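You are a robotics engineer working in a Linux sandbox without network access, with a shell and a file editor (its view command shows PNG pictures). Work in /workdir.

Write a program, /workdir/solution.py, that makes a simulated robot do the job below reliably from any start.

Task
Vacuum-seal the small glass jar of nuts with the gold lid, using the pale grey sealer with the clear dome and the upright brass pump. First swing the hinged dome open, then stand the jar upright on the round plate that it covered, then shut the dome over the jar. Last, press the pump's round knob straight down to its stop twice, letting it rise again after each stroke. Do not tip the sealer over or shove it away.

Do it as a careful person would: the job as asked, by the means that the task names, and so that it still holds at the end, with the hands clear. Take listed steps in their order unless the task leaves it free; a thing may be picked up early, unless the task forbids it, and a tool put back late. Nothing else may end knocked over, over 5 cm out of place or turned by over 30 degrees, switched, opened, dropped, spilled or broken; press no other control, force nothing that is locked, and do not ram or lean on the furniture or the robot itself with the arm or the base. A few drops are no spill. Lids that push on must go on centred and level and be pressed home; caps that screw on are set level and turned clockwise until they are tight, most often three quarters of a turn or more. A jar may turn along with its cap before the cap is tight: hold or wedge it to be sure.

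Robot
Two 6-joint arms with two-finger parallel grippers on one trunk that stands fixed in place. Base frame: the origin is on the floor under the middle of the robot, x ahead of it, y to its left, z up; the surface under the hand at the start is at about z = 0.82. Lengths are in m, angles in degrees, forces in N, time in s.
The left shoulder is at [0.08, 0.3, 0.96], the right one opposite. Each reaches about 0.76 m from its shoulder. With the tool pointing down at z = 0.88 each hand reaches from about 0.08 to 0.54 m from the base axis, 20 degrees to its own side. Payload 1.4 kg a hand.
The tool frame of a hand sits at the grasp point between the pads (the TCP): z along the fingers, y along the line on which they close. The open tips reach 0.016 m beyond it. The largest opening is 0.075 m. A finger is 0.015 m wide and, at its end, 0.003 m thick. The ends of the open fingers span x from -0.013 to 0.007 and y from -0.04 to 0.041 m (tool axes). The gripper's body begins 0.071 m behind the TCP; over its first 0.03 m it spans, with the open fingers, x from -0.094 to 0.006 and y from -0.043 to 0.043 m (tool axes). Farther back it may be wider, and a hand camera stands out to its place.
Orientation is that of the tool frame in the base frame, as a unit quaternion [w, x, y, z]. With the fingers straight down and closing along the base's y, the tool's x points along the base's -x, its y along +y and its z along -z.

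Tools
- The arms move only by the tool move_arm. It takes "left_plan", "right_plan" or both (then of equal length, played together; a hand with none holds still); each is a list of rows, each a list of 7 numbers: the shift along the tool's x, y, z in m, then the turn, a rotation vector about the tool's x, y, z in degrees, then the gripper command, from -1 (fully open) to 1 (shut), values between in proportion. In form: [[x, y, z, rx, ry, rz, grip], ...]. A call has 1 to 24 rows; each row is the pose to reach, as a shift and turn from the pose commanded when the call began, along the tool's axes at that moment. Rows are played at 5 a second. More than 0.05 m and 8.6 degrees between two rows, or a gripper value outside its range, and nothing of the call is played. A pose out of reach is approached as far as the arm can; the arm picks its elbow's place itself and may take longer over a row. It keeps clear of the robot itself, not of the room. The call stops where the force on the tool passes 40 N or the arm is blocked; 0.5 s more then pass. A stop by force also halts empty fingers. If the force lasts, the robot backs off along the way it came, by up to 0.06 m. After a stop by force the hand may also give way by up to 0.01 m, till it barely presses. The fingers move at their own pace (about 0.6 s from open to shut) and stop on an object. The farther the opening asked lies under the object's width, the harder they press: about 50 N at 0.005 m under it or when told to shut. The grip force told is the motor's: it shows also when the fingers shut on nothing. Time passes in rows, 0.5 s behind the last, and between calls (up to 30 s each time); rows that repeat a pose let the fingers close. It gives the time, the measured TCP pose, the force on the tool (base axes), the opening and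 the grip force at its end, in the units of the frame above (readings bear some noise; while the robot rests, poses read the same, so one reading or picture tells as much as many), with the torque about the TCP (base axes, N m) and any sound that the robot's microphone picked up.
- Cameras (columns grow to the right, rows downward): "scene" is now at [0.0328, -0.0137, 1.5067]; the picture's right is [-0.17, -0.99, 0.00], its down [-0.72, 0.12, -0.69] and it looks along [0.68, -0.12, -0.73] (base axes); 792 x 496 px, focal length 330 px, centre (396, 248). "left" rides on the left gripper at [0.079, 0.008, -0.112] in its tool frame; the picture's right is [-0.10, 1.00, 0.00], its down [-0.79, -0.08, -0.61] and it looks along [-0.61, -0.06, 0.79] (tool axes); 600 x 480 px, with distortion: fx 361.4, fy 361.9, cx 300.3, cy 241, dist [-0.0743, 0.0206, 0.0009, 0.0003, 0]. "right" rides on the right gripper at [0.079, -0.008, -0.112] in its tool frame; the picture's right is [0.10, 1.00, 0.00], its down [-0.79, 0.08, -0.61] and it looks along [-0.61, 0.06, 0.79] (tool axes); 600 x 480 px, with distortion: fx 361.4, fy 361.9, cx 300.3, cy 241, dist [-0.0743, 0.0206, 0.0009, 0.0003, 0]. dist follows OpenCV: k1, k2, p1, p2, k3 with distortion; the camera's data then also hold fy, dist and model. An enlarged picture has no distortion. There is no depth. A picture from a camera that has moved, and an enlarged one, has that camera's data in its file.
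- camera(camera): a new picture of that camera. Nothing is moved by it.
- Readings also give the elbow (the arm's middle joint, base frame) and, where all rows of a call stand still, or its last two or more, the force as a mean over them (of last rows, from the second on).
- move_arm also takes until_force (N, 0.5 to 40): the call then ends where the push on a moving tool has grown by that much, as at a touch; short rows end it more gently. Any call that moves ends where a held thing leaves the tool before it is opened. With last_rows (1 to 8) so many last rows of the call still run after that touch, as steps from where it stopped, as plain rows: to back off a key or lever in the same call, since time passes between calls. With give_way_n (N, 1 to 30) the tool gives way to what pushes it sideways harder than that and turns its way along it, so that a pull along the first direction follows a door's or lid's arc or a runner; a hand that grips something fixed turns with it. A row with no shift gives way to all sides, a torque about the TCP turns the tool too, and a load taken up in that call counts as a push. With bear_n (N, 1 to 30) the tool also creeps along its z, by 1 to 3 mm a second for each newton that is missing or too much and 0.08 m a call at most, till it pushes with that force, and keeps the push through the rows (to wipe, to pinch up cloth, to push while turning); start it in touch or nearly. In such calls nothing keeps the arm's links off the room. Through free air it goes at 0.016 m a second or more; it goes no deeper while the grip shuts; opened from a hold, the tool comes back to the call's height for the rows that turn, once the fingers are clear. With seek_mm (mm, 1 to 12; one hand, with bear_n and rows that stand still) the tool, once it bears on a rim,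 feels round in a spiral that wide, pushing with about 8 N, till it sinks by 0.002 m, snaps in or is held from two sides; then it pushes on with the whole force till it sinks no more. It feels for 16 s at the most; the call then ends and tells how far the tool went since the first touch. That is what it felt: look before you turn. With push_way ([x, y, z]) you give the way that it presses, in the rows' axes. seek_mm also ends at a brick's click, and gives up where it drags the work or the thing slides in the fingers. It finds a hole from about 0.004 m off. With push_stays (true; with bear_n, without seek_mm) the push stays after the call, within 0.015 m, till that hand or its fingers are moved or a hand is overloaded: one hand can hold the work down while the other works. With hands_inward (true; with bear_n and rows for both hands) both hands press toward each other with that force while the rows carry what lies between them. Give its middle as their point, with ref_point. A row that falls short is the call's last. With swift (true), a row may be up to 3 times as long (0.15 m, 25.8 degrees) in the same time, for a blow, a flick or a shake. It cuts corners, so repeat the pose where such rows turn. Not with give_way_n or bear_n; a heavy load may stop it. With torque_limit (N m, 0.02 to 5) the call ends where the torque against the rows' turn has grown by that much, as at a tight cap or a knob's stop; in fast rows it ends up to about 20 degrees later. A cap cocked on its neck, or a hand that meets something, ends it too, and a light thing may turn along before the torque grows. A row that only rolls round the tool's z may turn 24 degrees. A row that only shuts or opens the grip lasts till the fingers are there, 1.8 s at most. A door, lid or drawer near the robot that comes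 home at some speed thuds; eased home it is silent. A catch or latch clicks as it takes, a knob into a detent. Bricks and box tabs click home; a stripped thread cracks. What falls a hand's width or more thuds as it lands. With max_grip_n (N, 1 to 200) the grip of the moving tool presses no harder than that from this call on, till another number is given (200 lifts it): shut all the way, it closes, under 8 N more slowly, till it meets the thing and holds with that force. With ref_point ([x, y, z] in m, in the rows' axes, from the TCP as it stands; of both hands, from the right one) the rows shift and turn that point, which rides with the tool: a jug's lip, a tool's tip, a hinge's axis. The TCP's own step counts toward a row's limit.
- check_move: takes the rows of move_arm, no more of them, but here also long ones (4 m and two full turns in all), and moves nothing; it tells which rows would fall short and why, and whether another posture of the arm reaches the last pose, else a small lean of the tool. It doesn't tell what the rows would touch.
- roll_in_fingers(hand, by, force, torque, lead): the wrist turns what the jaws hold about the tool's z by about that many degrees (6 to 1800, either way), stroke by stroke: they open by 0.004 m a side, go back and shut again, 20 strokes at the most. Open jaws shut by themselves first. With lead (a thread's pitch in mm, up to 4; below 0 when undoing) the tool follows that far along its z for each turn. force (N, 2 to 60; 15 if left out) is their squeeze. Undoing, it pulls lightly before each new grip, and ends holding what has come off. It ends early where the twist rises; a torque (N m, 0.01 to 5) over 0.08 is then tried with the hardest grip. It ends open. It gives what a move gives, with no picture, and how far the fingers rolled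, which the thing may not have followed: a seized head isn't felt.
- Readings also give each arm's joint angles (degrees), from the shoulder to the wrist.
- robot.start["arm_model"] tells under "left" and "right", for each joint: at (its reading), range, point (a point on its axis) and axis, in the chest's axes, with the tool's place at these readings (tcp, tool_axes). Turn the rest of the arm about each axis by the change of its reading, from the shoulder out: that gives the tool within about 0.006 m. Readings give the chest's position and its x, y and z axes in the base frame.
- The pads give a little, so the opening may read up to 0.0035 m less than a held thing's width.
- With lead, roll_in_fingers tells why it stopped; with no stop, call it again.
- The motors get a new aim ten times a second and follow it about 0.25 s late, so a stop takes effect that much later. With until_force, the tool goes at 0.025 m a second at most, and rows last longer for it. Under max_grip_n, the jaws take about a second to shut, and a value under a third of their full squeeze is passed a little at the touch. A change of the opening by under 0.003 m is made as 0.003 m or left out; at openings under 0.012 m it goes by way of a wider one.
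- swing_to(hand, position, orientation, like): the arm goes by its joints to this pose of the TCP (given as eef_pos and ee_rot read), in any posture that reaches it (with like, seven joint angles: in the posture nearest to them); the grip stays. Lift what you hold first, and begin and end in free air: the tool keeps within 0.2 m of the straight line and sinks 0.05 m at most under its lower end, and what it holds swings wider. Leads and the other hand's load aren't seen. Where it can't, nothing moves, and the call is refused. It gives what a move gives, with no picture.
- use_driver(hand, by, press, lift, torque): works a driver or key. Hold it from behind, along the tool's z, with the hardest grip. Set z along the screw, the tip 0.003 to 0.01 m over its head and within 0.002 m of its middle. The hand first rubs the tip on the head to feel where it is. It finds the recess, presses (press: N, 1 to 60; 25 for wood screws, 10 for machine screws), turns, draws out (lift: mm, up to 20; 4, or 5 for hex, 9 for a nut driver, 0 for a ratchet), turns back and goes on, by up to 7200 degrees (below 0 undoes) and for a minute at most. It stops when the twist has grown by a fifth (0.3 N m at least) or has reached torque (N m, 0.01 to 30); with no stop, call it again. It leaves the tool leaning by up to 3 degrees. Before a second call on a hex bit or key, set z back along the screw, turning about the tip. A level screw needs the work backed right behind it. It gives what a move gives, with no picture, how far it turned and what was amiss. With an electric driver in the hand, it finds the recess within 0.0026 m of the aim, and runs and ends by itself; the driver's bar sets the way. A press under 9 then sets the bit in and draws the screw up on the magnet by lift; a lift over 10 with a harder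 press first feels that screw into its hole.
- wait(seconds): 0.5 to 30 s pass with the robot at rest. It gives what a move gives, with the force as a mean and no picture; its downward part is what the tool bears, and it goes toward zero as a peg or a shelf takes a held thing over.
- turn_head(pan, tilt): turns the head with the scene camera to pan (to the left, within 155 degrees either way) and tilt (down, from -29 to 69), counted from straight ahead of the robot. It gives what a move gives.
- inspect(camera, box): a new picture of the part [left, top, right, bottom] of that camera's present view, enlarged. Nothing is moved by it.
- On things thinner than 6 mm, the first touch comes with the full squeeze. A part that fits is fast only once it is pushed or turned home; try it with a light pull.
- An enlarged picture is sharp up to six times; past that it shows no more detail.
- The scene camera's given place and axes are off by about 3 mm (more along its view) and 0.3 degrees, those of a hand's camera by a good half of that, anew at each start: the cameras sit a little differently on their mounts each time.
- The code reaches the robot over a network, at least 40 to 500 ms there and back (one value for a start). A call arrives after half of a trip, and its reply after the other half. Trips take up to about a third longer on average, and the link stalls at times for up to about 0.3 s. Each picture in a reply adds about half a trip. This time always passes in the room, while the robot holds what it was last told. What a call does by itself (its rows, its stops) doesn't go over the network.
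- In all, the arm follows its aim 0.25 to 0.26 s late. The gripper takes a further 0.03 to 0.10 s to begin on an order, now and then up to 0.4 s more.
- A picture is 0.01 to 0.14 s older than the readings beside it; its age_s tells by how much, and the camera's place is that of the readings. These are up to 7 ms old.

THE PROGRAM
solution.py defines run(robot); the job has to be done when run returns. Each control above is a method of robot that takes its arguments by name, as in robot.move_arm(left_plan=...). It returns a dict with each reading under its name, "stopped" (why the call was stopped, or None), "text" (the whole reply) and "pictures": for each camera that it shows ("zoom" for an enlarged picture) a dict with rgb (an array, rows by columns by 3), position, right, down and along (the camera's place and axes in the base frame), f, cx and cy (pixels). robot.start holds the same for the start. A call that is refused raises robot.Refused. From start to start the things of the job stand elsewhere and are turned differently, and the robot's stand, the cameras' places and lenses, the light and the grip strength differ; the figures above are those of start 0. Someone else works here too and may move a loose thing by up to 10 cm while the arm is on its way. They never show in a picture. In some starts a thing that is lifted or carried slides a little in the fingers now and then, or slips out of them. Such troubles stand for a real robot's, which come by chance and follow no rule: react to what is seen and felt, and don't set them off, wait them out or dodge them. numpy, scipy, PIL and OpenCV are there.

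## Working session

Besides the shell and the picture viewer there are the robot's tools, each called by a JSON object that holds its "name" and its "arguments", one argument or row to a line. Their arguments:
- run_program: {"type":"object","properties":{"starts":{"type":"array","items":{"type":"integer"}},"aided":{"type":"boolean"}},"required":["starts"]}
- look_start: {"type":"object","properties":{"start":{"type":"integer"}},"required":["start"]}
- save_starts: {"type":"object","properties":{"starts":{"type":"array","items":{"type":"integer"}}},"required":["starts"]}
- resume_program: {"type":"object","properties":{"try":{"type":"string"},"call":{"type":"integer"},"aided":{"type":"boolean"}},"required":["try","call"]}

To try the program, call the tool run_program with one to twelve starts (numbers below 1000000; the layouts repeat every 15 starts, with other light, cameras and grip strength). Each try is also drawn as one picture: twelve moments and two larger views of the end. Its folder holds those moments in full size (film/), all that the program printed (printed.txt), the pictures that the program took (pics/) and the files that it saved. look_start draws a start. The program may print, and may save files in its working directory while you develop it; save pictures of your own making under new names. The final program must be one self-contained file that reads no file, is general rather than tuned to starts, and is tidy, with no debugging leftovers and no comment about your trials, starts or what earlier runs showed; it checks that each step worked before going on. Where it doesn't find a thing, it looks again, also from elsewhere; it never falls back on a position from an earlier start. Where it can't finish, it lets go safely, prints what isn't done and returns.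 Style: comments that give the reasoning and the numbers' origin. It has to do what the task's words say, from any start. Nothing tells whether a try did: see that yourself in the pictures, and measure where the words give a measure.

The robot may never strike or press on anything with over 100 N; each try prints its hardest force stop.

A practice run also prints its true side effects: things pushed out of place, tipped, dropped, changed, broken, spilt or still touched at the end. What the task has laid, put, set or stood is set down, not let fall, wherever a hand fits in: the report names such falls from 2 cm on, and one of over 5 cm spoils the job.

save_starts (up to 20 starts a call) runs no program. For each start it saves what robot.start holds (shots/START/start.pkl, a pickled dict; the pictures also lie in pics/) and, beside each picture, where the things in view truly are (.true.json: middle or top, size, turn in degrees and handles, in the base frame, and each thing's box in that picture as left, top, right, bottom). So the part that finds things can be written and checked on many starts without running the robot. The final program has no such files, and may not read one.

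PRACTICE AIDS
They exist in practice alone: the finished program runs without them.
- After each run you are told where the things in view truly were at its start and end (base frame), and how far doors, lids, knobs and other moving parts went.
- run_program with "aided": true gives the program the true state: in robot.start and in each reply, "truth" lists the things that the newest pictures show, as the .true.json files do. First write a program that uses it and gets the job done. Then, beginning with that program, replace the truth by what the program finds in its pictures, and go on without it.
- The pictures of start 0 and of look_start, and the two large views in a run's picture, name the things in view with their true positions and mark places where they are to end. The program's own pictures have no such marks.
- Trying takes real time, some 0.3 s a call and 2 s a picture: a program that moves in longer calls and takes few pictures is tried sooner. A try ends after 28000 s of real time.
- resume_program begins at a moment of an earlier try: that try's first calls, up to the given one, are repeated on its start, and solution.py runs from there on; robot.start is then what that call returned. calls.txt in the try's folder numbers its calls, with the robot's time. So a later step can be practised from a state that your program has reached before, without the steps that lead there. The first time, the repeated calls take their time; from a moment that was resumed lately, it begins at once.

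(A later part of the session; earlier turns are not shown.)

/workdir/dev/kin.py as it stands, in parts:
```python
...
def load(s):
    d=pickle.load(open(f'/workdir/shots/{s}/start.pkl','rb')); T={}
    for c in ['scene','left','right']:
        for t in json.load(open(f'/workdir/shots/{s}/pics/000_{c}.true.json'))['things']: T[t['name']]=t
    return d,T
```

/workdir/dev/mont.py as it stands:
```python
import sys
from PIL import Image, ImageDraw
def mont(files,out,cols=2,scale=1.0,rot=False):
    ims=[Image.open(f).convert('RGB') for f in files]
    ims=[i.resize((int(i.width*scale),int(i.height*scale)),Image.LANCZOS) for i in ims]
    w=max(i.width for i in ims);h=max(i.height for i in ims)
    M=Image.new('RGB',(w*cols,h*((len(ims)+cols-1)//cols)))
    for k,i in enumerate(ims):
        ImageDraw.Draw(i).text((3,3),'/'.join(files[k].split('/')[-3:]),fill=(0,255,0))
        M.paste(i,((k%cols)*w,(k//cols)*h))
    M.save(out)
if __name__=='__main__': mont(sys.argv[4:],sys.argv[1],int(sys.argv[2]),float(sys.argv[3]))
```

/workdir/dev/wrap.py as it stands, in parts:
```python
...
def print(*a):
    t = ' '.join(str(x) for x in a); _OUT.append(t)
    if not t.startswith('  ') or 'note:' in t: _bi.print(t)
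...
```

```bash
cd /workdir; cat src/f_job.py
```

```text
# ---------------------------------------------------------------- the job

class Job:
    def __init__(self, robot):
        self.arms = [Arm(robot, side) for side in ("right", "left")]
        self.bench = Bench(robot)
        self.arm = self.arms[0]  # the one at work
        self.friction, self.pump_force = HINGE_FRICTION, PUMP_FORCE
        self.sealed, self.needle, self.strokes = False, None, 0
        self.tries = collections.Counter()

    def rise(self):
        """Both hands go nearly straight up first: things may stand right beside them."""
        for arm in self.arms:
            start = arm.pose
            arm.park(short_of(start, 0.005, 0.06), short_of(start, max(0.02, start[0, 3] - LANE_X), 0.12))

    def survey(self):
        """Looks the bench over. What isn't found is sought again with the head turned and the hands farther out."""
        for pan, aside in ((0, 0.0), (20, 0.15), (-20, 0.15)):
            if aside:
                for arm in self.arms:
                    arm.park(aside=aside)
            self.bench.look(pan)
            if self.bench.find_sealer() and self.bench.find_jar() and (not self.sealed or self.read_gauge() is not None):
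                return
        raise Trouble("the sealer, its gauge or the upright jar with its lid is not to be seen")

    def steps_left(self):
        """What remains to be done, by the last survey."""
        bench = self.bench
        steps = [self.open_dome, self.place_jar, self.shut_dome, self.pump]
        if bench.jar is None:
            return steps
        # Within 0.015 m the jar's foot is wholly on the plate. Through the glass it is seen less exactly.
        is_open = bench.angle >= WIDE_OPEN
        if distance(bench.jar, bench.sealer) > (0.015 if is_open else 0.025):
            return steps[1:] if is_open else steps
        # The angle is seen to a degree or two. Whether the gasket is tight, only the gauge tells.
        if bench.angle > 4 or not self.sealed:
            return steps[2:]
        return steps[3:] if self.strokes < STROKES else []

    def attempt(self, step):
        """Takes a step and, however that ends, brings the hand back."""
        self.tries[step] += 1
        if self.tries[step] > MOST_TRIES:
            raise Trouble(f"{MOST_TRIES} tries at one step have failed")
        try:
            step()
        except Trouble as trouble:
            print(f"{step.__name__}: {trouble}; looking again.")
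            self.withdraw()
            # A thing that was moved may have been taken for an error of the readings.
            self.arm.error = np.eye(4)
        else:
            self.withdraw()

    def withdraw(self):
        """Opens, backs off along the fingers, rises and parks."""
        arm = self.arm
        if arm.grip == SHUT:
            arm.set_grip(OPEN)
        arm.grip, arm.held = OPEN, None
        here = arm.pose
        if here[0, 3] > LANE_X + 0.01 or here[2, 3] < LANE_Z - 0.02:
            back = here @ frame([0, 0, -0.10])
            arm.move(back, step=GENTLE)
            arm.park(arm.gate(back))
        else:
            arm.park()

    def nearest_arm(self, point):
        return min(self.arms, key=lambda arm: np.linalg.norm(point - arm.points[0]))

    def take_bearings(self):
        """From here the hand's camera, which looks 38 degrees above the fingers, has the whole sealer in view."""
        self.arm.travel(self.bench.sealer @ tool_pose([-0.18, 0, 0.115], 0, 40), within=0.008)
        self.arm.look("sealer", sealer_outline, self.bench.sealer, FULL_DOUBT)

    # ------------------------------------------------------------ dome

    def open_dome(self):
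        """As wide as the arm reaches, and a little short of the stop, where it would shove the sealer."""
        self.sealed = False
        arc = HandleArc(self.nearest_arm(self.bench.sealer[:3, 3]), self.bench.sealer, range(DOME_STOP - 3, WIDE_OPEN + 1, -1))
        self.take_handle(arc)
        self.swing(arc, arc.widest)
        self.arm.move(self.arm.pose, step=GENTLE)

    def shut_dome(self):
        """The last degrees are eased home. Aiming 7 degrees past the gasket covers the error of the felt
        angle and presses the dome on it with about 2 N; the same call lets off again."""
        arc = HandleArc(self.nearest_arm(self.bench.sealer[:3, 3]), self.bench.sealer, [self.bench.angle])
        self.take_handle(arc)
        if self.bench.angle > 12:
            self.swing(arc, 10)
        marks = np.linspace(arc.felt_angle(), -7, 19)
        self.arm.play([arc.aim(mark, -self.friction) for mark in marks] + [self.arm.aim_for(arc.pose(0))], FAST)
        self.arm.move(self.arm.pose, step=GENTLE)
        self.sealed = True

    def take_handle(self, arc):
        """Pinches the handle from its sides, softly enough for it to pivot between the pads."""
        arm = self.arm = arc.arm
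        angle, grasp = self.bench.angle, arc.pose(self.bench.angle)
        self.take_bearings()
        arm.reach(grasp @ frame([0, 0, -0.12]), grasp @ frame([0, 0, -0.045]), within=0.003)
        arm.look("dome", lambda eye: grasp_outline(eye, angle), self.bench.sealer, SOME_DOUBT)
        arm.reach(grasp @ frame([0, 0, -0.03]), step=GENTLE, within=0.003)
        arm.move(grasp, step=GENTLE)
        arm.set_grip(SHUT, 20)
        if not HANDLE_RADIUS < arm.width < 4 * HANDLE_RADIUS:
            raise Trouble("the fingers missed the dome's handle")

    def swing(self, arc, goal):
        """Leads the handle round in stages of 60 % of what is left; how far it lags after each corrects
        the friction. The first stage is long: a call that ends far behind its aim counts as blocked,
        and the arm gives most while the handle moves up or down."""
        arm, angle = self.arm, self.bench.angle
        sense = np.sign(goal - angle)
        for _ in range(8):
            left = sense * (goal - angle)
            span = max(0.6 * left, min(5, left))
            stop = angle + sense * span
            marks = np.linspace(angle, stop, 1 + max(6, int(span / 3)))  # 3 degrees a row are 0.05 m a second
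            try:
                arm.play([arc.aim(mark, sense * self.friction) for mark in (*marks, stop)], FAST)
            except Trouble:
                self.friction += 2
                raise
            if arm.width < HANDLE_RADIUS:
                raise Trouble("the handle slipped out of the fingers")
            before, angle = angle, arc.felt_angle()
            self.say(angle=angle, friction=self.friction)
            at_stop = left < 8 and abs(angle - before) < 1.5
            if at_stop or sense * (goal - angle) < 1.5:
                return
            # The 0.003 m are the joints' dead band, which is all there is to the give of a stretched arm.
            tangent = arc.tangent(stop)
            give = (arc.aim(stop, 1) - arc.aim(stop, 0))[:3, 3] @ tangent + 0.003
            lag = sense * (arc.pose(stop) - arm.pose)[:3, 3] @ tangent
            self.friction = max(1.0, self.friction + np.clip(lag / give, -2, 2))

    # ------------------------------------------------------------ jar

    def plan_carry(self):
        """Chooses the arm and its poses for taking the jar and for standing it on the plate. The lid is
        loose, so the jar is taken by its glass, from the front. Room round the hand counts most, up to
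        0.015 m; then a plain posture, and then the arm whose turn it is."""
        bench = self.bench
        jar = bench.jar[:3, 3]
        plate = apply(bench.sealer, [0.003, 0, 0])  # the dome's rim sweeps past closest on the near side
        plans = []
        for arm, pitch, skew in itertools.product(self.arms, (27, 30, 35, 40, 45, 50), (0, 10, -10, 20, -20)):
            # At a low pitch the camera under the hand needs the grasp higher up on the glass.
            height = max(0.040, 0.031 + 0.09 * np.cos(np.radians(pitch)) - 0.126 * np.sin(np.radians(pitch)))
            grasp = short_of(tool_pose(jar, arm.bearing(jar) + skew, pitch), 0.002, height)
            yaws = np.linspace(arm.bearing(plate), heading(bench.sealer), 3)
            rests = [short_of(tool_pose(plate, yaw, pitch), 0.002, height) for yaw in yaws]
            rest = max(rests, key=lambda rest: min(bench.clearance([rest]), 0.015))
            room = bench.clearance([grasp, rest] + [short_of(grasp, *stage) for stage in APPROACH])
            in_turn = arm is self.arms[(self.tries[self.place_jar] - 1) // 3 % 2]
            worth = min(room, 0.015) - 0.0002 * (abs(skew) + abs(pitch - 40)) + 0.002 * in_turn
            plans.append((worth, room, arm, grasp, rest))
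        for _, room, arm, grasp, rest in sorted(plans, key=lambda plan: -plan[0]):
            poses = short_of(grasp, 0, 0.05), short_of(rest, 0, 0.02), short_of(grasp, *APPROACH[0]), grasp @ frame([0, 0, -0.10])
            if all(map(arm.reaches, poses)):
                self.say(room=room, arm=arm.side, skew=heading(grasp) - arm.bearing(jar), pitch=np.degrees(np.arcsin(-grasp[2, 2])), yaw=heading(rest) - arm.bearing(plate))
                return arm, grasp, rest
        raise Trouble("no hand reaches both the jar and the plate")

    def place_jar(self):
        self.arm, grasp, rest = self.plan_carry()
        arm, sealer = self.arm, self.bench.sealer
        jar = standing(self.bench.jar[:3, 3], heading(grasp))
        plate = rest @ inverse(grasp) @ jar
        self.take_jar(jar, grasp)
        lifted = short_of(jar, 0, sealer[2, 3] + CARRY_HEIGHT - jar[2, 3])
        try:
            self.carry(lifted, step=SLOW)
            arm.look_at_held()
            # From 0.11 m before the plate, the gasket still shows round the jar.
            self.carry(short_of(plate, 0.11, CARRY_HEIGHT))
            arm.look_at_held()
            arm.look("sealer", sealer_outline, sealer, SOME_DOUBT)
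            self.carry(short_of(plate, 0, CARRY_HEIGHT), within=0.003)
            arm.look_at_held()
        except Trouble:
            if arm.holds_jar():
                arm.move(lifted @ inverse(arm.held), step=GENTLE, force=up(JAR_WEIGHT))
                self.set_down(jar)
            raise
        self.set_down(plate)

    def take_jar(self, jar, grasp):
        """Closes in by stages with a look after each. At the last, the tips are level with the front of
        the glass, and the hand is centred till there is room on both sides."""
        arm = self.arm
        far, near, last = (short_of(grasp, *stage) for stage in APPROACH)
        arm.travel(far, within=0.008)
        arm.look("jar", jar_outline, jar, FULL_DOUBT)
        arm.reach(near, step=GENTLE, within=0.003)
        arm.look("jar", jar_outline, jar)
        for _ in range(3):
            arm.reach(last, step=GENTLE, within=[0.003, 0.0006, 0.003])
            arm.look("jar", jar_outline, jar)
            if abs(apply(inverse(grasp), arm.pose[:3, 3])[1]) < 0.001:
                break
        arm.reach(grasp, step=SLOW, within=0.003)
        arm.look("jar", jar_outline, jar)
        if distance(arm.pose, grasp) > 0.010:
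            raise Trouble("the jar isn't between the fingers")
        held = inverse(arm.pose) @ jar
        arm.set_grip(SHUT, 35)
        # The pads give by up to 0.0035 m.
        if not -0.006 < arm.width - 2 * JAR_BODY[1][0] < 0.002:
            raise Trouble("the fingers didn't meet the jar's glass")
        arm.held = frame([0, -held[1, 3], 0]) @ held  # the fingers centre it

    def carry(self, place, step=GENTLE, within=0.004):
        self.arm.reach(place @ inverse(self.arm.held), step=step, within=within, force=up(JAR_WEIGHT))
        if not self.arm.holds_jar():
            raise Trouble("the jar slipped out of the fingers")

    def set_down(self, place):
        """Lowers the jar, hands its weight over and presses a little, which makes up for 0.007 m of error
        in height. Then the arm relaxes, so that it doesn't jump when the fingers open."""
        arm = self.arm
        goal = place @ inverse(arm.held)
        arm.play([arm.aim_for(goal, up(force)) for force in (JAR_WEIGHT, -0.7, -0.7)], SLOW)
        arm.move(arm.pose, step=SLOW)

    # ------------------------------------------------------------ pump

    def read_gauge(self):
        """Counts a stroke if the vacuum has grown by a full one since the last reading. Gives the growth
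        in strokes, or None if the needle isn't seen."""
        needle = self.bench.needle()
        if needle is None:
            return None
        before = needle if self.needle is None else self.needle
        growth = (needle - before) / (GAUGE_SPAN - before) / STROKE_SHARE
        self.say(needle=needle, growth=growth)
        self.strokes += int(growth > 0.94)  # the needle is read to about 2 % of a stroke
        self.needle = needle
        return growth

    def pump(self):
        """Presses with the underside of the nearly level fingers, which is wide and flat where the tips are
        not. A gap of 0.006 m between them lets them straddle the middle of the knob."""
        sealer = self.bench.sealer
        knob = apply(sealer, (*PUMP_AT, KNOB[-1][1]))
        arm = self.arm = self.nearest_arm(knob)
        touch = tool_pose(knob, arm.bearing(knob), 8) @ frame(-PRESS_POINT)
        self.take_bearings()
        arm.grip = 0.85
        arm.reach(short_of(arm.pose, 0, 0.08), short_of(touch, 0.10, 0.04), short_of(touch, 0.04, 0.03), within=0.004)
        arm.look("pump", knob_outline, sealer, SOME_DOUBT)
        while self.strokes < STROKES:
            arm.reach(short_of(touch, 0, 0.015), step=GENTLE, within=0.003)
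            arm.look("pump", knob_outline, sealer)
            arm.reach(short_of(touch, 0, 0.004), step=SLOW, within=[0.004, 0.0015, 0.003])
            self.stroke(touch)
            before, growth = self.strokes, self.read_gauge()
            if growth is None:
                raise Trouble("the gauge is not to be seen")
            if growth < 0.3:
                self.sealed = False
                raise Trouble("the gauge shows no suction")
            if self.strokes == before:
                self.pump_force = min(self.pump_force + 4, 33)  # stays under the robot's stop at 40 N
                raise Trouble("the gauge shows less than a full stroke")

    def stroke(self, touch):
        """Down and up again in one call, with the force rising as the spring's does, so that the fingers
        go straight. A call that ended at the bottom, far behind its aim, would count as blocked."""
        arm = self.arm
        down = [arm.aim_for(short_of(touch, 0, -share * PUMP_STROKE), up(-share * self.pump_force))
                for share in np.linspace(0, 1, 11)]
        above = arm.aim_for(short_of(touch, 0, 0.03))
        try:
            arm.play(down[1:] + down[::-1] + [above], FAST)
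        except Trouble:
            # A soft spring lets the knob rest on its stop for long enough to end the call.
            arm.play([above])
            arm.renew_aim()

    def say(self, **values):
        print("   ", " ".join(f"{k}={np.round(v, 4) if v is not None and not isinstance(v, str) else v}" for k, v in values.items()))


class HandleArc:
    """The hand's poses along the arc of the dome's handle. It can't turn with the dome, since it would end
    up behind it, so the handle pivots between the pads. The hand starts at a pitch of 35 degrees and
    levels out to 20. Where the open handle is far off, it stretches: down to a pitch of 8, at which its
    camera still clears the jar, and up to 10 degrees toward the arm's own line."""

    def __init__(self, arm, sealer, wishes):
        """Settles on the first of the wished widest angles that is in reach, with the least stretch."""
        self.arm, self.sealer = arm, sealer
        self.skew = np.clip(arm.bearing(sealer[:3, 3]) - heading(sealer), -10, 10)
        self.widest = next((angle for angle in wishes if arm.reaches(self.stretched(angle, 1), 0.004)), wishes[-1])
        self.stretch = next((s for s in np.linspace(0, 1, 6) if arm.reaches(self.stretched(self.widest, s), 0.012)), 1)

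    def stretched(self, angle, stretch):
        share = min(1.0, angle / WIDE_OPEN)
        yaw, pitch = share * stretch * self.skew, 35 - share * (15 + 12 * stretch)
        return self.sealer @ tool_pose(apply(dome_swing(angle), HANDLE_GRIP), yaw, pitch)

    def pose(self, angle):
        return self.stretched(angle, self.stretch)

    def tangent(self, angle):
        return unit((self.pose(angle + 1) - self.pose(angle - 1))[:3, 3])

    def aim(self, angle, push):
        """The command that bears the dome's weight and pushes it open with so much more."""
        weight = DOME_WEIGHT * np.cos(np.radians(angle + DOME_LEAN))
        return self.arm.aim_for(self.pose(angle), (push + weight) * self.tangent(angle))

    def felt_angle(self):
        now, shut = apply(inverse(self.sealer), self.arm.pose[:3, 3]) - HINGE, HANDLE_GRIP - HINGE
        return np.degrees(np.arctan2(now[2], -now[0]) - np.arctan2(shut[2], -shut[0]))


def run(robot):
    job = Job(robot)
    try:
        job.rise()
        job.survey()
        while job.steps_left():
            job.attempt(job.steps_left()[0])
            job.survey()
    except Trouble as trouble:
        job.arm.let_go()
        left = ", ".join(step.__name__.replace("_", " ") for step in job.steps_left())
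        print(f"Gave up: {trouble}. Not done: {left or 'the last check'}.")
    else:
        print("The jar stands under the shut dome, and the gauge shows two full strokes.")
```

```bash
cd /workdir; cat dev/sum.sh dev/build.sh dev/wrap.py; dev/sum.sh runs/017_start40; cat runs/017_start40/printed.txt | head -60; ls runs/017_start40 runs/017_start40/film
```

```text
#!/bin/bash
# short digest of tries
for d in "$@"; do echo "== $d"; grep -v "reach calls\|find_\|needle 0\|__init__" $d/dev.txt | sed -e 's/^ *//' -e 's/angle=\([-0-9]*\)\.[0-9]* friction=\([0-9]*\.[0-9]\)[0-9]*/\1\/\2/' -e 's/  */ /g' -e 's/\[ /[/g' | tr '\n' ';' | sed 's/=====/\n/g'; echo; done
#!/bin/bash
# usage: build.sh final | dev [verbose]
cd /workdir
cat src/[a-z]_*.py > solution.py
if [ "$1" = dev ]; then sed "s/__VERBOSE__/${2:-0}/" dev/wrap.py >> solution.py; fi
python3 -m py_compile solution.py && wc -l solution.py


# ================================================================ development logging
import pickle as _pk, time as _time, traceback as _tb, sys as _sys
from PIL import Image as _Im
np.set_printoptions(precision=4, suppress=True, linewidth=200)
import builtins as _bi
_OUT = []
def print(*a):
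    t = ' '.join(str(x) for x in a); _OUT.append(t)
    if not t.startswith('  ') or 'note:' in t: _bi.print(t)
_LOOKS = []
class _Proxy:
    def __init__(s, robot):
        s._r = robot; s.start = robot.start; s.Refused = robot.Refused; s.log = []; s.truth = {}; s.t = 0
        s._note('start', {}, robot.start)
    def _note(s, n, k, r):
        e = {a: b for a, b in r.items() if a != 'pictures'}
        e['pictures'] = {c: {a: b for a, b in p.items() if a != 'rgb'} for c, p in r.get('pictures', {}).items()}
        for t in r.get('truth', []): s.truth[t['name']] = t
        s.t = r.get('time', s.t); s.log.append((n, k, e))
        if n == 'move_arm':
            x = [l for l in r['text'].split('\n') if not l.startswith(('left_', 'right_', 'chest', 'head', 'time', 'left joints', 'right joints', 'stops so'))]
            if x: print(f'  #{len(s.log)-1} note:', x)
    def __getattr__(s, n):
        def f(**k):
            r = getattr(s._r, n)(**k); s._note(n, k, r); return r
        return f
_P = None; _IMS = []
def _overlay(view, outline, pose, text):
    img = (np.clip(view.rgb, 0, 1) * 255).astype(np.uint8)
    ends, px, n, sh = view.lay(outline, pose); off, cl, iv = view.edges(px, n, sh, 1.5)
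    for p, c, v in zip(px, cl, iv):
        m = p.mean(0); q = m + (p - m) * 0.6
        cv2.line(img, tuple(np.int32(q[0] * 16)), tuple(np.int32(q[1] * 16)), (0, 255, 0) if c > .5 else (255, 0, 255) if v else (0, 0, 255), 1, cv2.LINE_AA, 4)
    cv2.putText(img, text, (4, 18), 0, 0.6, (0, 255, 255), 2, cv2.LINE_AA)
    return img
_find = View.find
def _find2(self, outline, place, spread):
    x, s = _find(self, outline, place, spread)
    who = _sys._getframe(1); name = who.f_locals.get('name', who.f_code.co_name); tag = f'#{len(_P.log)-1} {name} {s:.2f}'
    extra = ''
    if len(x) == 6: extra = f'{(x[:3]*1000).round(1)} {np.degrees(x[3:]).round(1)}'
    elif name == 'look_at_held': extra = f'{(x[:3]*1000).round(1)}'
    elif name == '__init__': extra = f'{(x[:3]*1000).round(1)}'
    else: extra = f'{place(x)[:3,3].round(3)}'
    print(' ', tag, extra)
    L = who.f_locals
    if isinstance(L.get('self'), Arm) and name != '__init__':
        a = L['self']; _LOOKS.append(dict(call=len(_P.log)-1, name=name, side=a.side, pose=a.pose, read=a.read, mount=a.mount, held=a.held, width=a.width, thing=L.get('pose'), doubt=spread, x=x, support=s, angle=_JOB[0].bench.angle))
    if name != '__init__': _Im.fromarray(_overlay(self, outline, place(x), tag)).save(f'fit_{len(_P.log)-1:03d}.jpg', quality=88)
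    return x, s
View.find = _find2
_reach = Arm.reach
def _reach2(self, *g, **k):
    n = len(_P.log)
    try: _reach(self, *g, **k)
    finally:
        print(f'  #{len(_P.log)-1} reach calls={len(_P.log)-n} miss={(apply(inverse(g[-1]), self.pose[:3,3])*1000).round(1)} rot={np.degrees(turn_between(g[-1][:3,:3], self.pose[:3,:3])).round(1)} trim={np.degrees(self.trim).round(1)} w={self.width}')
Arm.reach = _reach2
_sg = Arm.set_grip
def _sg2(self, *a, **k):
    _sg(self, *a, **k); print(f'  #{len(_P.log)-1} grip w={self.width} f={_P.log[-1][2][self.side+"_finger_force"]}')
Arm.set_grip = _sg2
_JOB = []
_sv = Job.survey
def _sv2(self):
    _JOB[:] = [self]; _sv(self); T = _P.truth; b = self.bench
    print(f'  t={_P.t} angle={b.angle} jar-plate={((b.jar-b.sealer)[:3,3]*1000).round(0)} nb={len(b.neighbours)}', *([f"TRUE angle={T['vacuum bell'].get('now')} jar-plate={((np.array(T['nut jar']['centre'])-T['vacuum bell']['pivot']+[.088,0,-.032])*1000).round(0)}"] if 'nut jar' in T and 'vacuum bell' in T else []))
Job.survey = _sv2
_at = Job.attempt
def _at2(self, step):
    print(' ', '=====', step.__name__); _at(self, step)
Job.attempt = _at2
_run = run
VERBOSE = __VERBOSE__
def run(robot):
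    global _P
    _P = _Proxy(robot)
    try: _run(_P)
    except Exception: print(_tb.format_exc())
    finally: _pk.dump(_P.log, open('log.pkl', 'wb')); _pk.dump(_LOOKS, open('looks.pkl', 'wb')); open('dev.txt', 'w').write('\n'.join(_OUT) + '\n')
== runs/017_start40
t=9.8 angle=0.0 jar-plate=[-114. 224. -30.] nb=2 TRUE angle=-0.0 jar-plate=[-114. 224. -30.];
 open_dome;#11 sealer 0.95 [3.2 -4.9 6.4] [-0. 2.5 -2.2];#13 dome 0.95 [0.9 0.4 -0.7] [-0.5 -0. -0.4];#16 grip w=0.0108 f=17.0;49/3.5;69/3.9;78/4.6;82/5.1;84/5.4;#23 grip w=0.0749 f=0.1;t=55.5 angle=81.5 jar-plate=[-114. 223. -30.] nb=4 TRUE angle=81.3 jar-plate=[-114. 224. -30.];
 place_jar;room=0.0254 arm=right skew=0.0 pitch=40.0 yaw=0.0;#33 jar 0.86 [1.4 -1.4 -2.9] [-0.2 0. 1. ];#36 jar 0.80 [2. -0.6 -1.2] [-0. -0.1 0.2];#42 jar 0.76 [0. 0. 0.] [0. 0. 0.];#45 jar 0.69 [-2.4 -1.2 2.2] [0. 0.5 0.2];#46 grip w=0.0712 f=36.9;#47 note: ['stopped in row 14 (right hand): the held thing left the tool; the commanded pose is now the measured one'];#49 note: ['heard: snap'];place_jar: stopped in row 14 (right hand): the held thing left the tool; the commanded pose is now the measured one; looking again.;#51 grip w=0.075 f=0.2;t=102.7 angle=81.5 jar-plate=[-113. 223. -31.] nb=3 TRUE angle=81.3 jar-plate=[-113. 224. -30.];
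 place_jar;room=0.0252 arm=right skew=0.0 pitch=40.0 yaw=0.0;#61 jar 0.88 [6.2 -0.4 0.2] [0.4 2.4 -0.1];#65 jar 0.77 [-2.1 -1.6 0.4] [0.4 0.4 0. ];#67 jar 0.80 [1.5 -1.1 -1.5] [0.1 0.7 0.1];#71 jar 0.81 [1.2 -0.1 0.3] [-0.3 -0.3 0.5];#74 jar 0.81 [-1.8 -0.2 1.1] [-0.1 -0.4 0.2];#77 jar 0.75 [-1.2 -1.7 1.8] [0.3 0.6 -0.1];#78 grip w=0.0711 f=35.9;#82 look_at_held 0.75 [-2.1 -0. 1.1];#84 look_at_held 0.75 [0. 0. 0.];#85 sealer 0.94 [1.6 1.7 0. ] [-2. -0.7 -1.7];#88 look_at_held 0.79 [0.2 -0. -0.2];#91 grip w=0.075 f=0.0;t=161.7 angle=81.5 jar-plate=[1. -1. -0.] nb=4 TRUE angle=81.3 jar-plate=[2. -1. 0.];
 shut_dome;#100 sealer 0.90 [-2.5 -1.9 3.4] [1.2 -0.2 -1.1];#103 dome 0.76 [10.3 3.3 1.3] [-0.5 -2.3 -0.1];#106 grip w=0.0123 f=15.7;37/5.4;18/5.2;10/4.4;#110 note: ['heard: thud'];#112 grip w=0.0749 f=0.0;needle=0.006 growth=0.0;t=206.8 angle=0.0 jar-plate=[0. 0. 0.] nb=4 TRUE angle=-0.0 jar-plate=[2. -1. 0.];
 pump;#122 sealer 0.87 [-9.8 -3.4 -2. ] [0.7 2. 0.2];#124 pump 0.90 [0. 5.2 -1.8] [-0.6 0.2 0.1];#127 pump 0.77 [-0.2 -0.5 -1.5] [0.1 0.2 0.1];#130 note: ['stopped in row 13 (right hand): the arm was blocked (hand on something outside); the commanded pose is now the measured one'];needle=41.5739 growth=1.1395;#137 pump 0.75 [0.8 -1.4 1.3] [0.2 -0. 0.3];needle=70.4305 growth=0.9568;needle=70.4344 growth=0.0002;t=250.2 angle=0.0 jar-plate=[0. 0. 0.] nb=4 TRUE angle=-0.0 jar-plate=[2. -1. 0.];The jar stands under the shut dome, and the gauge shows two full strokes.;
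  #47 note: ['stopped in row 14 (right hand): the held thing left the tool; the commanded pose is now the measured one']
  #49 note: ['heard: snap']
place_jar: stopped in row 14 (right hand): the held thing left the tool; the commanded pose is now the measured one; looking again.
  #110 note: ['heard: thud']
  #130 note: ['stopped in row 13 (right hand): the arm was blocked (hand on something outside); the commanded pose is now the measured one']
The jar stands under the shut dome, and the gauge shows two full strokes.
runs/017_start40:
calls.txt
dev.txt
film
film.png
fit_007.jpg
fit_008.jpg
fit_009.jpg
fit_011.jpg
fit_013.jpg
fit_029.jpg
fit_030.jpg
fit_031.jpg
fit_033.jpg
fit_036.jpg
fit_042.jpg
fit_045.jpg
fit_057.jpg
fit_058.jpg
fit_059.jpg
fit_061.jpg
fit_065.jpg
fit_067.jpg
fit_071.jpg
fit_074.jpg
fit_077.jpg
fit_082.jpg
fit_084.jpg
fit_085.jpg
fit_088.jpg
fit_097.jpg
fit_098.jpg
fit_100.jpg
fit_103.jpg
fit_118.jpg
fit_119.jpg
fit_120.jpg
fit_122.jpg
fit_124.jpg
fit_127.jpg
fit_133.jpg
fit_137.jpg
fit_140.jpg
fit_146.jpg
fit_147.jpg
fit_148.jpg
log.pkl
looks.pkl
pics
printed.txt
solution.py

runs/017_start40/film:
00_0s.png
01_16s.png
02_44s.png
03_56s.png
04_74s.png
05_92s.png
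06_117s.png
07_142s.png
08_162s.png
09_195s.png
10_232s.png
11_253s.png
```

```bash
cd /workdir; cat dev/calls.py; python3 dev/calls.py runs/017_start40 36 60; sed -n 35,62p runs/017_start40/calls.txt | cut -c1-220
```

```text
import pickle, sys, numpy as np
np.set_printoptions(precision=4, suppress=True, linewidth=200)
d=sys.argv[1]; log=pickle.load(open(d+'/log.pkl','rb'))
side=sys.argv[4] if len(sys.argv)>4 else 'right'
for i in range(int(sys.argv[2]), int(sys.argv[3])+1):
    n,k,e=log[i]
    T={t['name']:t for t in e.get('truth',[])}
    s=f"#{i} {n} t={e.get('time')} "
    if n=='move_arm':
        p=np.array(k.get(side+'_plan', [[0]*7])); s+=f"rows={len(p)} last={p[-1].round(3)} "
    s+=f"pos={e.get(side+'_eef_pos')} F={e.get(side+'_wrist_force')} w={e.get(side+'_gripper_width')} stop={e.get('stopped')}"
    if 'vacuum bell' in T: s+=f" bell={T['vacuum bell'].get('now')}"
    if 'vacuum pump' in T: s+=f" pump={T['vacuum pump'].get('now')}"
    print(s)
#36 camera t=None pos=None F=None w=None stop=None bell=81.3 pump=-0.0
#37 move_arm t=68.8 rows=3 last=[-0.004  0.001  0.029  0.003  0.058 -0.161 -1.   ] pos=[0.4991, 0.1391, 0.8825] F=[-4.5, -5.0, -0.2] w=0.0749 stop=None bell=81.3 pump=-0.0
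#38 move_arm t=70.0 rows=2 last=[ 0.004 -0.    -0.001  0.105  0.582  0.008 -1.   ] pos=[0.4991, 0.1391, 0.8823] F=[0.1, -0.2, 0.8] w=0.0749 stop=None bell=81.3 pump=-0.0
#39 move_arm t=71.2 rows=2 last=[ 0.004 -0.    -0.001  0.087  0.648  0.303 -1.   ] pos=[0.4963, 0.1362, 0.8765] F=[-2.2, -2.8, 0.3] w=0.0749 stop=None bell=81.3 pump=-0.0
#40 move_arm t=72.4 rows=2 last=[-0.003 -0.    -0.001  0.015 -0.198  0.315 -1.   ] pos=[0.4949, 0.1354, 0.8754] F=[-2.9, -2.9, -0.3] w=0.0749 stop=None bell=81.3 pump=-0.0
#41 move_arm t=73.6 rows=2 last=[-0.005 -0.    -0.     0.013 -0.865  0.336 -1.   ] pos=[0.4977, 0.1374, 0.8798] F=[0.7, 0.9, 0.4] w=0.0749 stop=None bell=81.3 pump=-0.0
#42 camera t=None pos=None F=None w=None stop=None bell=81.3 pump=-0.0
#43 move_arm t=76.7 rows=8 last=[-0.014  0.001  0.035 -0.     0.     0.    -1.   ] pos=[0.5226, 0.1628, 0.8748] F=[-4.8, -6.2, 0.3] w=0.0749 stop=None bell=81.3 pump=-0.0
#44 move_arm t=77.9 rows=2 last=[ 0.004 -0.001  0.003  0.039  0.848 -0.191 -1.   ] pos=[0.5236, 0.1626, 0.871] F=[-2.8, -3.3, 0.3] w=0.0749 stop=None bell=81.3 pump=-0.0
#45 camera t=None pos=None F=None w=None stop=None bell=81.3 pump=-0.0
#46 move_arm t=80.2 rows=3 last=[ 0. -0.  0.  0.  0.  0.  1.] pos=[0.5231, 0.1632, 0.8708] F=[-6.3, -6.3, 0.0] w=0.0712 stop=None bell=81.3 pump=-0.0
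#47 move_arm t=84.2 rows=14 last=[-0.063  0.002 -0.036 -0.178 -4.411  0.286  1.   ] pos=[0.53, 0.1688, 0.9242] F=[-0.1, -0.9, -0.9] w=0.0581 stop=stopped in row 14 (right hand): the held thing left the tool; the commanded pose is now the measured one bell=81.3 pump=-0.0
#48 move_arm t=85.4 rows=2 last=[ 0.004 -0.004 -0.003  0.72   1.123 -0.051  1.   ] pos=[0.5293, 0.1657, 0.921] F=[-1.6, -1.2, -1.4] w=0.0581 stop=None bell=81.3 pump=-0.0
#49 move_arm t=89.2 rows=15 last=[ 0.072 -0.002  0.032  0.184  5.411 -0.145  1.   ] pos=[0.5355, 0.1726, 0.9169] F=[1.8, 2.6, 9.7] w=0.0581 stop=None bell=81.3 pump=-0.0
#50 move_arm t=92.2 rows=11 last=[-0.053 -0.001 -0.018  0.039 -7.648  0.541  1.   ] pos=[0.5364, 0.1718, 0.9196] F=[1.1, 1.1, 1.8] w=0.0581 stop=None bell=81.3 pump=-0.0
#51 move_arm t=93.8 rows=3 last=[-0.  0.  0.  0.  0.  0. -1.] pos=[0.5357, 0.1706, 0.9165] F=[-0.7, -0.7, 0.9] w=0.075 stop=None bell=81.3 pump=-0.0
#52 move_arm t=96.2 rows=8 last=[-0.006 -0.002 -0.1    0.24   0.542  0.012 -1.   ] pos=[0.4769, 0.1125, 0.9562] F=[4.4, 3.6, -0.1] w=0.075 stop=None bell=81.3 pump=-0.0
#53 move_arm t=100.4 rows=17 last=[ 0.135 -0.174 -0.404 31.847 23.109 30.117 -1.   ] pos=[0.2876, -0.2924, 1.0755] F=[-0.2, 1.3, -0.4] w=0.075 stop=None bell=81.3 pump=-0.0
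#54 swing_to t=101.4 pos=[0.289, -0.2927, 1.068] F=[1.8, 1.5, 2.7] w=0.075 stop=None bell=81.3 pump=-0.0
#55 turn_head t=102.7 pos=[0.289, -0.2928, 1.068] F=[0.4, 0.9, 3.2] w=0.075 stop=None bell=81.3 pump=-0.0
#56 camera t=None pos=None F=None w=None stop=None bell=81.3 pump=-0.0
#57 inspect t=None pos=None F=None w=None stop=None bell=81.3 pump=-0.0
#58 inspect t=None pos=None F=None w=None stop=None bell=81.3 pump=-0.0
#59 inspect t=None pos=None F=None w=None stop=None bell=81.3 pump=-0.0
#60 move_arm t=109.6 rows=16 last=[ -0.058   0.371   0.178 -30.303 -16.186 -34.368  -1.   ] pos=[0.4413, 0.0703, 0.9506] F=[-3.9, -3.5, -0.2] w=0.075 stop=None bell=81.3 pump=-0.0
35 66.7 s move_arm
36 67.0 s camera
37 68.8 s move_arm
38 70.0 s move_arm
39 71.2 s move_arm
40 72.4 s move_arm
41 73.6 s move_arm
42 73.9 s camera
43 76.7 s move_arm
44 77.9 s move_arm
45 78.2 s camera
46 80.2 s move_arm
47 84.2 s move_arm
48 85.4 s move_arm
49 89.2 s move_arm
50 92.2 s move_arm
51 93.8 s move_arm
52 96.2 s move_arm
53 100.4 s move_arm
54 101.4 s swing_to
55 102.7 s turn_head
56 103.0 s camera
57 103.8 s inspect
58 104.7 s inspect
59 105.3 s inspect
60 109.6 s move_arm
61 109.9 s camera
62 112.5 s move_arm
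```

```bash
cd /workdir; python3 - <<'E'
import pickle
log=pickle.load(open('runs/017_start40/log.pkl','rb'))
for i in (0,45,47,49,50,51,56,58,96,117,146):
    n,k,e=log[i]
    print(i,n,[ (t['name'],{a:b for a,b in t.items() if a not in('name','box','size','handles')}) for t in e.get('truth',[]) if 'lid' in t['name'] or 'jar' in t['name']])
print(log[47][2]['text']); print(log[49][2]['text'])
print([t for t in log[0][2]['truth']])
E
ls runs/017_start40/pics | sed -n 1,200p | tr '\n' ' '
```

```text
0 start [('nut jar', {'centre': [0.529, 0.154, 0.864], 'yaw': -76.0, 'tilt': 0, 'foot_top_z': [0.82, 0.908]}), ('nut jar lid', {'centre': [0.529, 0.154, 0.905], 'yaw': -76.0, 'tilt': 0, 'foot_top_z': [0.898, 0.913]})]
45 camera [('nut jar', {'centre': [0.529, 0.154, 0.864], 'yaw': -76.0, 'tilt': 0, 'foot_top_z': [0.82, 0.908]}), ('nut jar lid', {'centre': [0.529, 0.154, 0.905], 'yaw': -76.0, 'tilt': 0, 'foot_top_z': [0.898, 0.913]}), ('jar vacuum bell', {'centre': [0.633, -0.11, 0.89], 'yaw': -90.0, 'tilt': 0, 'foot_top_z': [0.82, 0.96]}), ('wax melter lid', {'centre': [0.792, 0.38, 1.067], 'moves': 'turns', 'axis': [0.0, 1.0, 0.0], 'pivot': [0.894, 0.38, 1.056], 'now': -0.0, 'shut_open': [0.0, 96.0]})]
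47 move_arm [('nut jar', {'centre': [0.525, 0.149, 0.864], 'yaw': -76.0, 'tilt': 0, 'foot_top_z': [0.82, 0.908]}), ('nut jar lid', {'centre': [0.525, 0.149, 0.91], 'yaw': -79.0, 'tilt': 0, 'foot_top_z': [0.902, 0.917]}), ('jar vacuum bell', {'centre': [0.633, -0.11, 0.89], 'yaw': -90.0, 'tilt': 0, 'foot_top_z': [0.82, 0.96]}), ('wax melter lid', {'centre': [0.792, 0.38, 1.067], 'moves': 'turns', 'axis': [0.0, 1.0, 0.0], 'pivot': [0.894, 0.38, 1.056], 'now': -0.0, 'shut_open': [0.0, 96.0]})]
49 move_arm [('nut jar', {'centre': [0.53, 0.154, 0.864], 'yaw': -77.0, 'tilt': 0, 'foot_top_z': [0.82, 0.908]}), ('nut jar lid', {'centre': [0.53, 0.154, 0.904], 'yaw': -79.0, 'tilt': 1, 'foot_top_z': [0.896, 0.912]}), ('jar vacuum bell', {'centre': [0.633, -0.11, 0.89], 'yaw': -90.0, 'tilt': 0, 'foot_top_z': [0.82, 0.96]}), ('wax melter lid', {'centre': [0.792, 0.38, 1.067], 'moves': 'turns', 'axis': [0.0, 1.0, 0.0], 'pivot': [0.894, 0.38, 1.056], 'now': -0.0, 'shut_open': [0.0, 96.0]})]
50 move_arm [('nut jar', {'centre': [0.53, 0.154, 0.864], 'yaw': -77.0, 'tilt': 0, 'foot_top_z': [0.82, 0.908]}), ('nut jar lid', {'centre': [0.53, 0.154, 0.904], 'yaw': -79.0, 'tilt': 0, 'foot_top_z': [0.896, 0.912]}), ('jar vacuum bell', {'centre': [0.633, -0.11, 0.89], 'yaw': -90.0, 'tilt': 0, 'foot_top_z': [0.82, 0.96]}), ('wax melter lid', {'centre': [0.792, 0.38, 1.067], 'moves': 'turns', 'axis': [0.0, 1.0, 0.0], 'pivot': [0.894, 0.38, 1.056], 'now': -0.0, 'shut_open': [0.0, 96.0]})]
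51 move_arm [('nut jar', {'centre': [0.53, 0.154, 0.864], 'yaw': -77.0, 'tilt': 0, 'foot_top_z': [0.82, 0.908]}), ('nut jar lid', {'centre': [0.53, 0.154, 0.904], 'yaw': -79.0, 'tilt': 0, 'foot_top_z': [0.896, 0.911]}), ('jar vacuum bell', {'centre': [0.633, -0.11, 0.89], 'yaw': -90.0, 'tilt': 0, 'foot_top_z': [0.82, 0.96]}), ('wax melter lid', {'centre': [0.792, 0.38, 1.067], 'moves': 'turns', 'axis': [0.0, 1.0, 0.0], 'pivot': [0.894, 0.38, 1.056], 'now': -0.0, 'shut_open': [0.0, 96.0]})]
56 camera [('nut jar', {'centre': [0.53, 0.154, 0.864], 'yaw': -77.0, 'tilt': 0, 'foot_top_z': [0.82, 0.908]}), ('nut jar lid', {'centre': [0.53, 0.154, 0.904], 'yaw': -79.0, 'tilt': 0, 'foot_top_z': [0.896, 0.911]})]
58 inspect [('nut jar', {'centre': [0.53, 0.154, 0.864], 'yaw': -77.0, 'tilt': 0, 'foot_top_z': [0.82, 0.908]}), ('nut jar lid', {'centre': [0.53, 0.154, 0.904], 'yaw': -79.0, 'tilt': 0, 'foot_top_z': [0.896, 0.911]})]
96 camera [('nut jar', {'centre': [0.645, -0.071, 0.894], 'yaw': -103.0, 'tilt': 0, 'foot_top_z': [0.85, 0.938]})]
117 camera [('nut jar', {'centre': [0.645, -0.071, 0.894], 'yaw': -103.0, 'tilt': 0, 'foot_top_z': [0.85, 0.938]})]
146 inspect [('nut jar', {'centre': [0.645, -0.071, 0.894], 'yaw': -103.0, 'tilt': 0, 'foot_top_z': [0.85, 0.938]})]
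time: 84.2
left_eef_pos: [0.2792, 0.2998, 1.0598]
left_ee_rot: [0.256, 0.002, 0.967, 0.0]
left_wrist_force: [0.1, 0.4, -0.7]
left_wrist_torque: [0.03, 0.0, 0.0]
left_gripper_width: 0.075
left_finger_force: 0.1
left_joint angles: [0.1, -26.0, 0.0, 108.1, 68.3, 90.0, -0.2]
left_elbow: [-0.0361, 0.3, 1.1968]
right_eef_pos: [0.53, 0.1688, 0.9242]
right_ee_rot: [0.424, -0.32, 0.829, 0.174]
right_wrist_force: [-0.1, -0.9, -0.9]
right_wrist_torque: [-0.01, 0.02, 0.0]
right_gripper_width: 0.0581
right_finger_force: 35.6
right_joint angles: [45.1, 56.8, 0.0, 48.1, 20.4, 91.3, 2.2]
right_elbow: [0.23, -0.129, 1.104]
right joints allow a turn about the tool's z of: [110.0, -120.0]
chest position: [-0.0001, -0.0001, 0.9601]
chest axes: [[1.0, 0.0, 0.0], [0.0, 1.0, 0.0], [0.0, 0.0, 1.0]]
head pan, tilt: [0.1, 50.0]
stopped in row 14 (right hand): the held thing left the tool; the commanded pose is now the measured one
time: 89.2
left_eef_pos: [0.2792, 0.2998, 1.0598]
left_ee_rot: [0.256, 0.002, 0.967, 0.0]
left_wrist_force: [-0.2, -0.1, 0.3]
left_wrist_torque: [0.01, -0.02, 0.0]
left_gripper_width: 0.075
left_finger_force: 0.0
left_joint angles: [0.1, -26.0, 0.0, 108.1, 68.2, 90.0, -0.2]
left_elbow: [-0.0361, 0.3, 1.1968]
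right_eef_pos: [0.5355, 0.1726, 0.9169]
right_ee_rot: [0.456, -0.312, 0.812, 0.187]
right_wrist_force: [1.8, 2.6, 9.7]
right_wrist_torque: [-0.21, 0.31, 0.02]
right_gripper_width: 0.0581
right_finger_force: 35.6
right_joint angles: [45.1, 55.2, 0.0, 55.9, 9.9, 91.6, 2.2]
right_elbow: [0.2268, -0.132, 1.1111]
right joints allow a turn about the tool's z of: [110.0, -120.0]
chest position: [-0.0003, -0.0002, 0.9601]
chest axes: [[1.0, 0.0, 0.0003], [0.0, 1.0, 0.0001], [-0.0003, -0.0001, 1.0]]
head pan, tilt: [0.1, 50.0]
heard: snap
[{'name': 'vacuum bell', 'centre': [0.639, -0.07, 0.925], 'handles': [[0.542, -0.07, 0.925]], 'moves': 'turns', 'axis': [0.0, 1.0, 0.0], 'pivot': [0.731, -0.07, 0.862], 'now': -0.0, 'shut_open': [0.0, 88.0]}, {'name': 'nut jar', 'centre': [0.529, 0.154, 0.864], 'size': [0.072, 0.072, 0.088], 'yaw': -76.0, 'tilt': 0, 'foot_top_z': [0.82, 0.908]}, {'name': 'vacuum bell plate', 'top': [0.643, -0.07, 0.85], 'size': [0.09, 0.09], 'yaw': -90.0}, {'name': 'vacuum pump', 'centre': [0.663, -0.195, 1.026], 'handles': [[0.663, -0.195, 1.056]], 'moves': 'slides', 'axis': [0.0, 0.0, -1.0], 'now': -0.0, 'shut_open': [0.0, 0.065]}, {'name': 'candle mould', 'centre': [0.48, 0.3, 0.865], 'size': [0.052, 0.049, 0.09], 'yaw': 90.0, 'tilt': 0, 'foot_top_z': [0.82, 0.91]}, {'name': 'crown cap', 'centre': [0.459, -0.32, 0.823], 'size': [0.032, 0.032, 0.006], 'yaw': 90.0, 'tilt': 0, 'foot_top_z': [0.82, 0.826]}, {'name': 'crown cap', 'centre': [0.469, -0.365, 0.823], 'size': [0.032, 0.032, 0.006], 'yaw': 90.0, 'tilt': 0, 'foot_top_z': [0.82, 0.826]}, {'name': 'beeswax cake', 'centre': [0.47, 0.395, 0.831], 'size': [0.063, 0.063, 0.022], 'yaw': 90.0, 'tilt': 0, 'foot_top_z': [0.82, 0.842]}, {'name': 'crown cap', 'centre': [0.468, -0.41, 0.823], 'size': [0.032, 0.032, 0.006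], 'yaw': 90.0, 'tilt': 0, 'foot_top_z': [0.82, 0.826]}, {'name': 'crown cap', 'centre': [0.467, -0.455, 0.823], 'size': [0.032, 0.032, 0.006], 'yaw': 90.0, 'tilt': 0, 'foot_top_z': [0.82, 0.826]}, {'name': 'uncapped cider bottle', 'centre': [0.58, -0.335, 0.915], 'size': [0.064, 0.064, 0.19], 'yaw': -90.0, 'tilt': 0, 'foot_top_z': [0.82, 1.01]}, {'name': 'beeswax cake', 'centre': [0.47, 0.47, 0.831], 'size': [0.063, 0.063, 0.022], 'yaw': 90.0, 'tilt': 0, 'foot_top_z': [0.82, 0.842]}, {'name': 'nut jar lid', 'centre': [0.529, 0.154, 0.905], 'size': [0.061, 0.061, 0.015], 'yaw': -76.0, 'tilt': 0, 'foot_top_z': [0.898, 0.913]}, {'name': 'uncapped cider bottle', 'centre': [0.58, -0.41, 0.915], 'size': [0.064, 0.064, 0.19], 'yaw': -90.0, 'tilt': 0, 'foot_top_z': [0.82, 1.01]}, {'name': 'press bench crown cap drawer', 'centre': [0.548, 0.393, 0.688], 'handles': [[0.358, 0.393, 0.72]], 'moves': 'slides', 'axis': [-1.0, 0.0, 0.0], 'now': 0.0, 'shut_open': [0.0, 0.344]}, {'name': 'vent button', 'centre': [0.543, -0.07, 0.852], 'handles': [[0.543, -0.07, 0.855]], 'moves': 'slides', 'axis': [0.0, 0.0, -1.0], 'now': -0.0, 'shut_open': [0.0, 0.003]}]
000_left.json 000_left.png 000_right.json 000_right.png 000_scene.json 000_scene.png 007_scene.json 007_scene.png 008_zoom.json 008_zoom.png 009_zoom.json 009_zoom.png 010_zoom.json 010_zoom.png 013_right.json 013_right.png 015_right.json 015_right.png 036_scene.json 036_scene.png 037_zoom.json 037_zoom.png 038_zoom.json 038_zoom.png 039_zoom.json 039_zoom.png 042_right.json 042_right.png 045_right.json 045_right.png 052_right.json 052_right.png 056_right.json 056_right.png 071_scene.json 071_scene.png 072_zoom.json 072_zoom.png 073_zoom.json 073_zoom.png 074_zoom.json 074_zoom.png 077_right.json 077_right.png 081_right.json 081_right.png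 084_right.json 084_right.png 088_right.json 088_right.png 092_right.json 092_right.png 095_right.json 095_right.png 101_right.json 101_right.png 104_right.json 104_right.png 105_right.json 105_right.png 108_right.json 108_right.png 118_scene.json 118_scene.png 119_zoom.json 119_zoom.png 120_zoom.json 120_zoom.png 122_right.json 122_right.png 126_right.json 126_right.png 143_scene.json 143_scene.png 144_zoom.json 144_zoom.png 145_zoom.json 145_zoom.png 146_zoom.json 146_zoom.png 148_right.json 148_right.png 150_right.json 150_right.png 154_right.json 154_right.png 160_zoom.json 160_zoom.png 165_right.json 165_right.png 168_zoom.json 168_zoom.png 174_scene.json 174_scene.png 175_zoom.json 175_zoom.png 176_zoom.json 176_zoom.png 177_zoom.json 177_zoom.png 
```

```bash
cd /workdir; grep -l "snap" runs/*/printed.txt runs/*/dev.txt 2>/dev/null; grep -h "heard" runs/*/printed.txt | sed 's/.*heard/heard/' | sort | uniq -c; python3 - <<'E'
import pickle,glob
for d in sorted(glob.glob('runs/01[2-7]*')):
    try: log=pickle.load(open(d+'/log.pkl','rb'))
    except Exception: continue
    seq=[]
    for i,(n,k,e) in enumerate(log):
        T={t['name']:t for t in e.get('truth',[])}
        if 'nut jar lid' in T and 'nut jar' in T:
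            v=round((T['nut jar lid']['centre'][2]-T['nut jar']['centre'][2])*1000)
            if not seq or seq[-1][1]!=v: seq.append((i,v))
            last=i
    print(d,seq,last,len(log))
E
python3 dev/mont.py tmp/m.png 2 1 runs/017_start40/film/04_74s.png runs/017_start40/film/05_92s.png
```

```text
runs/017_start40/printed.txt
runs/017_start40/dev.txt
      1 heard: snap']
     11 heard: thud']
runs/012_start16 [(0, 41), (72, 42), (73, 41)] 126 133
runs/012_start17 [(0, 41), (56, 42), (57, 41)] 113 120
runs/012_start19 [(0, 41)] 111 112
runs/012_start20 [(0, 41), (70, 42), (71, 41)] 130 131
runs/014_start21 [(0, 41)] 109 110
runs/014_start22 [(0, 41), (46, 42), (47, 41), (55, 42), (56, 41)] 111 118
runs/014_start23 [(0, 41)] 110 111
runs/014_start24 [(0, 41), (46, 42), (47, 41)] 106 113
runs/015_start25 [(0, 41)] 9 10
runs/015_start26 [(0, 41)] 9 10
runs/015_start27 [(0, 41)] 9 10
runs/015_start28 [(0, 41)] 9 10
runs/015_start29 [(0, 41)] 9 10
runs/016_start26 [(0, 41), (42, 42), (43, 41), (52, 42), (54, 41)] 110 111
runs/017_start30 [(0, 41), (45, 42), (48, 41), (54, 42), (56, 41)] 107 115
runs/017_start33 [(0, 41)] 109 110
runs/017_start40 [(0, 41), (47, 46), (48, 41), (49, 40)] 141 149
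runs/017_start42 [(0, 41), (50, 42), (54, 41)] 107 108
runs/017_start43 [(0, 41), (45, 42), (48, 41), (54, 42), (56, 41)] 113 114
runs/017_start44 [(0, 41), (43, 42), (44, 41), (51, 42), (53, 41)] 112 113
```

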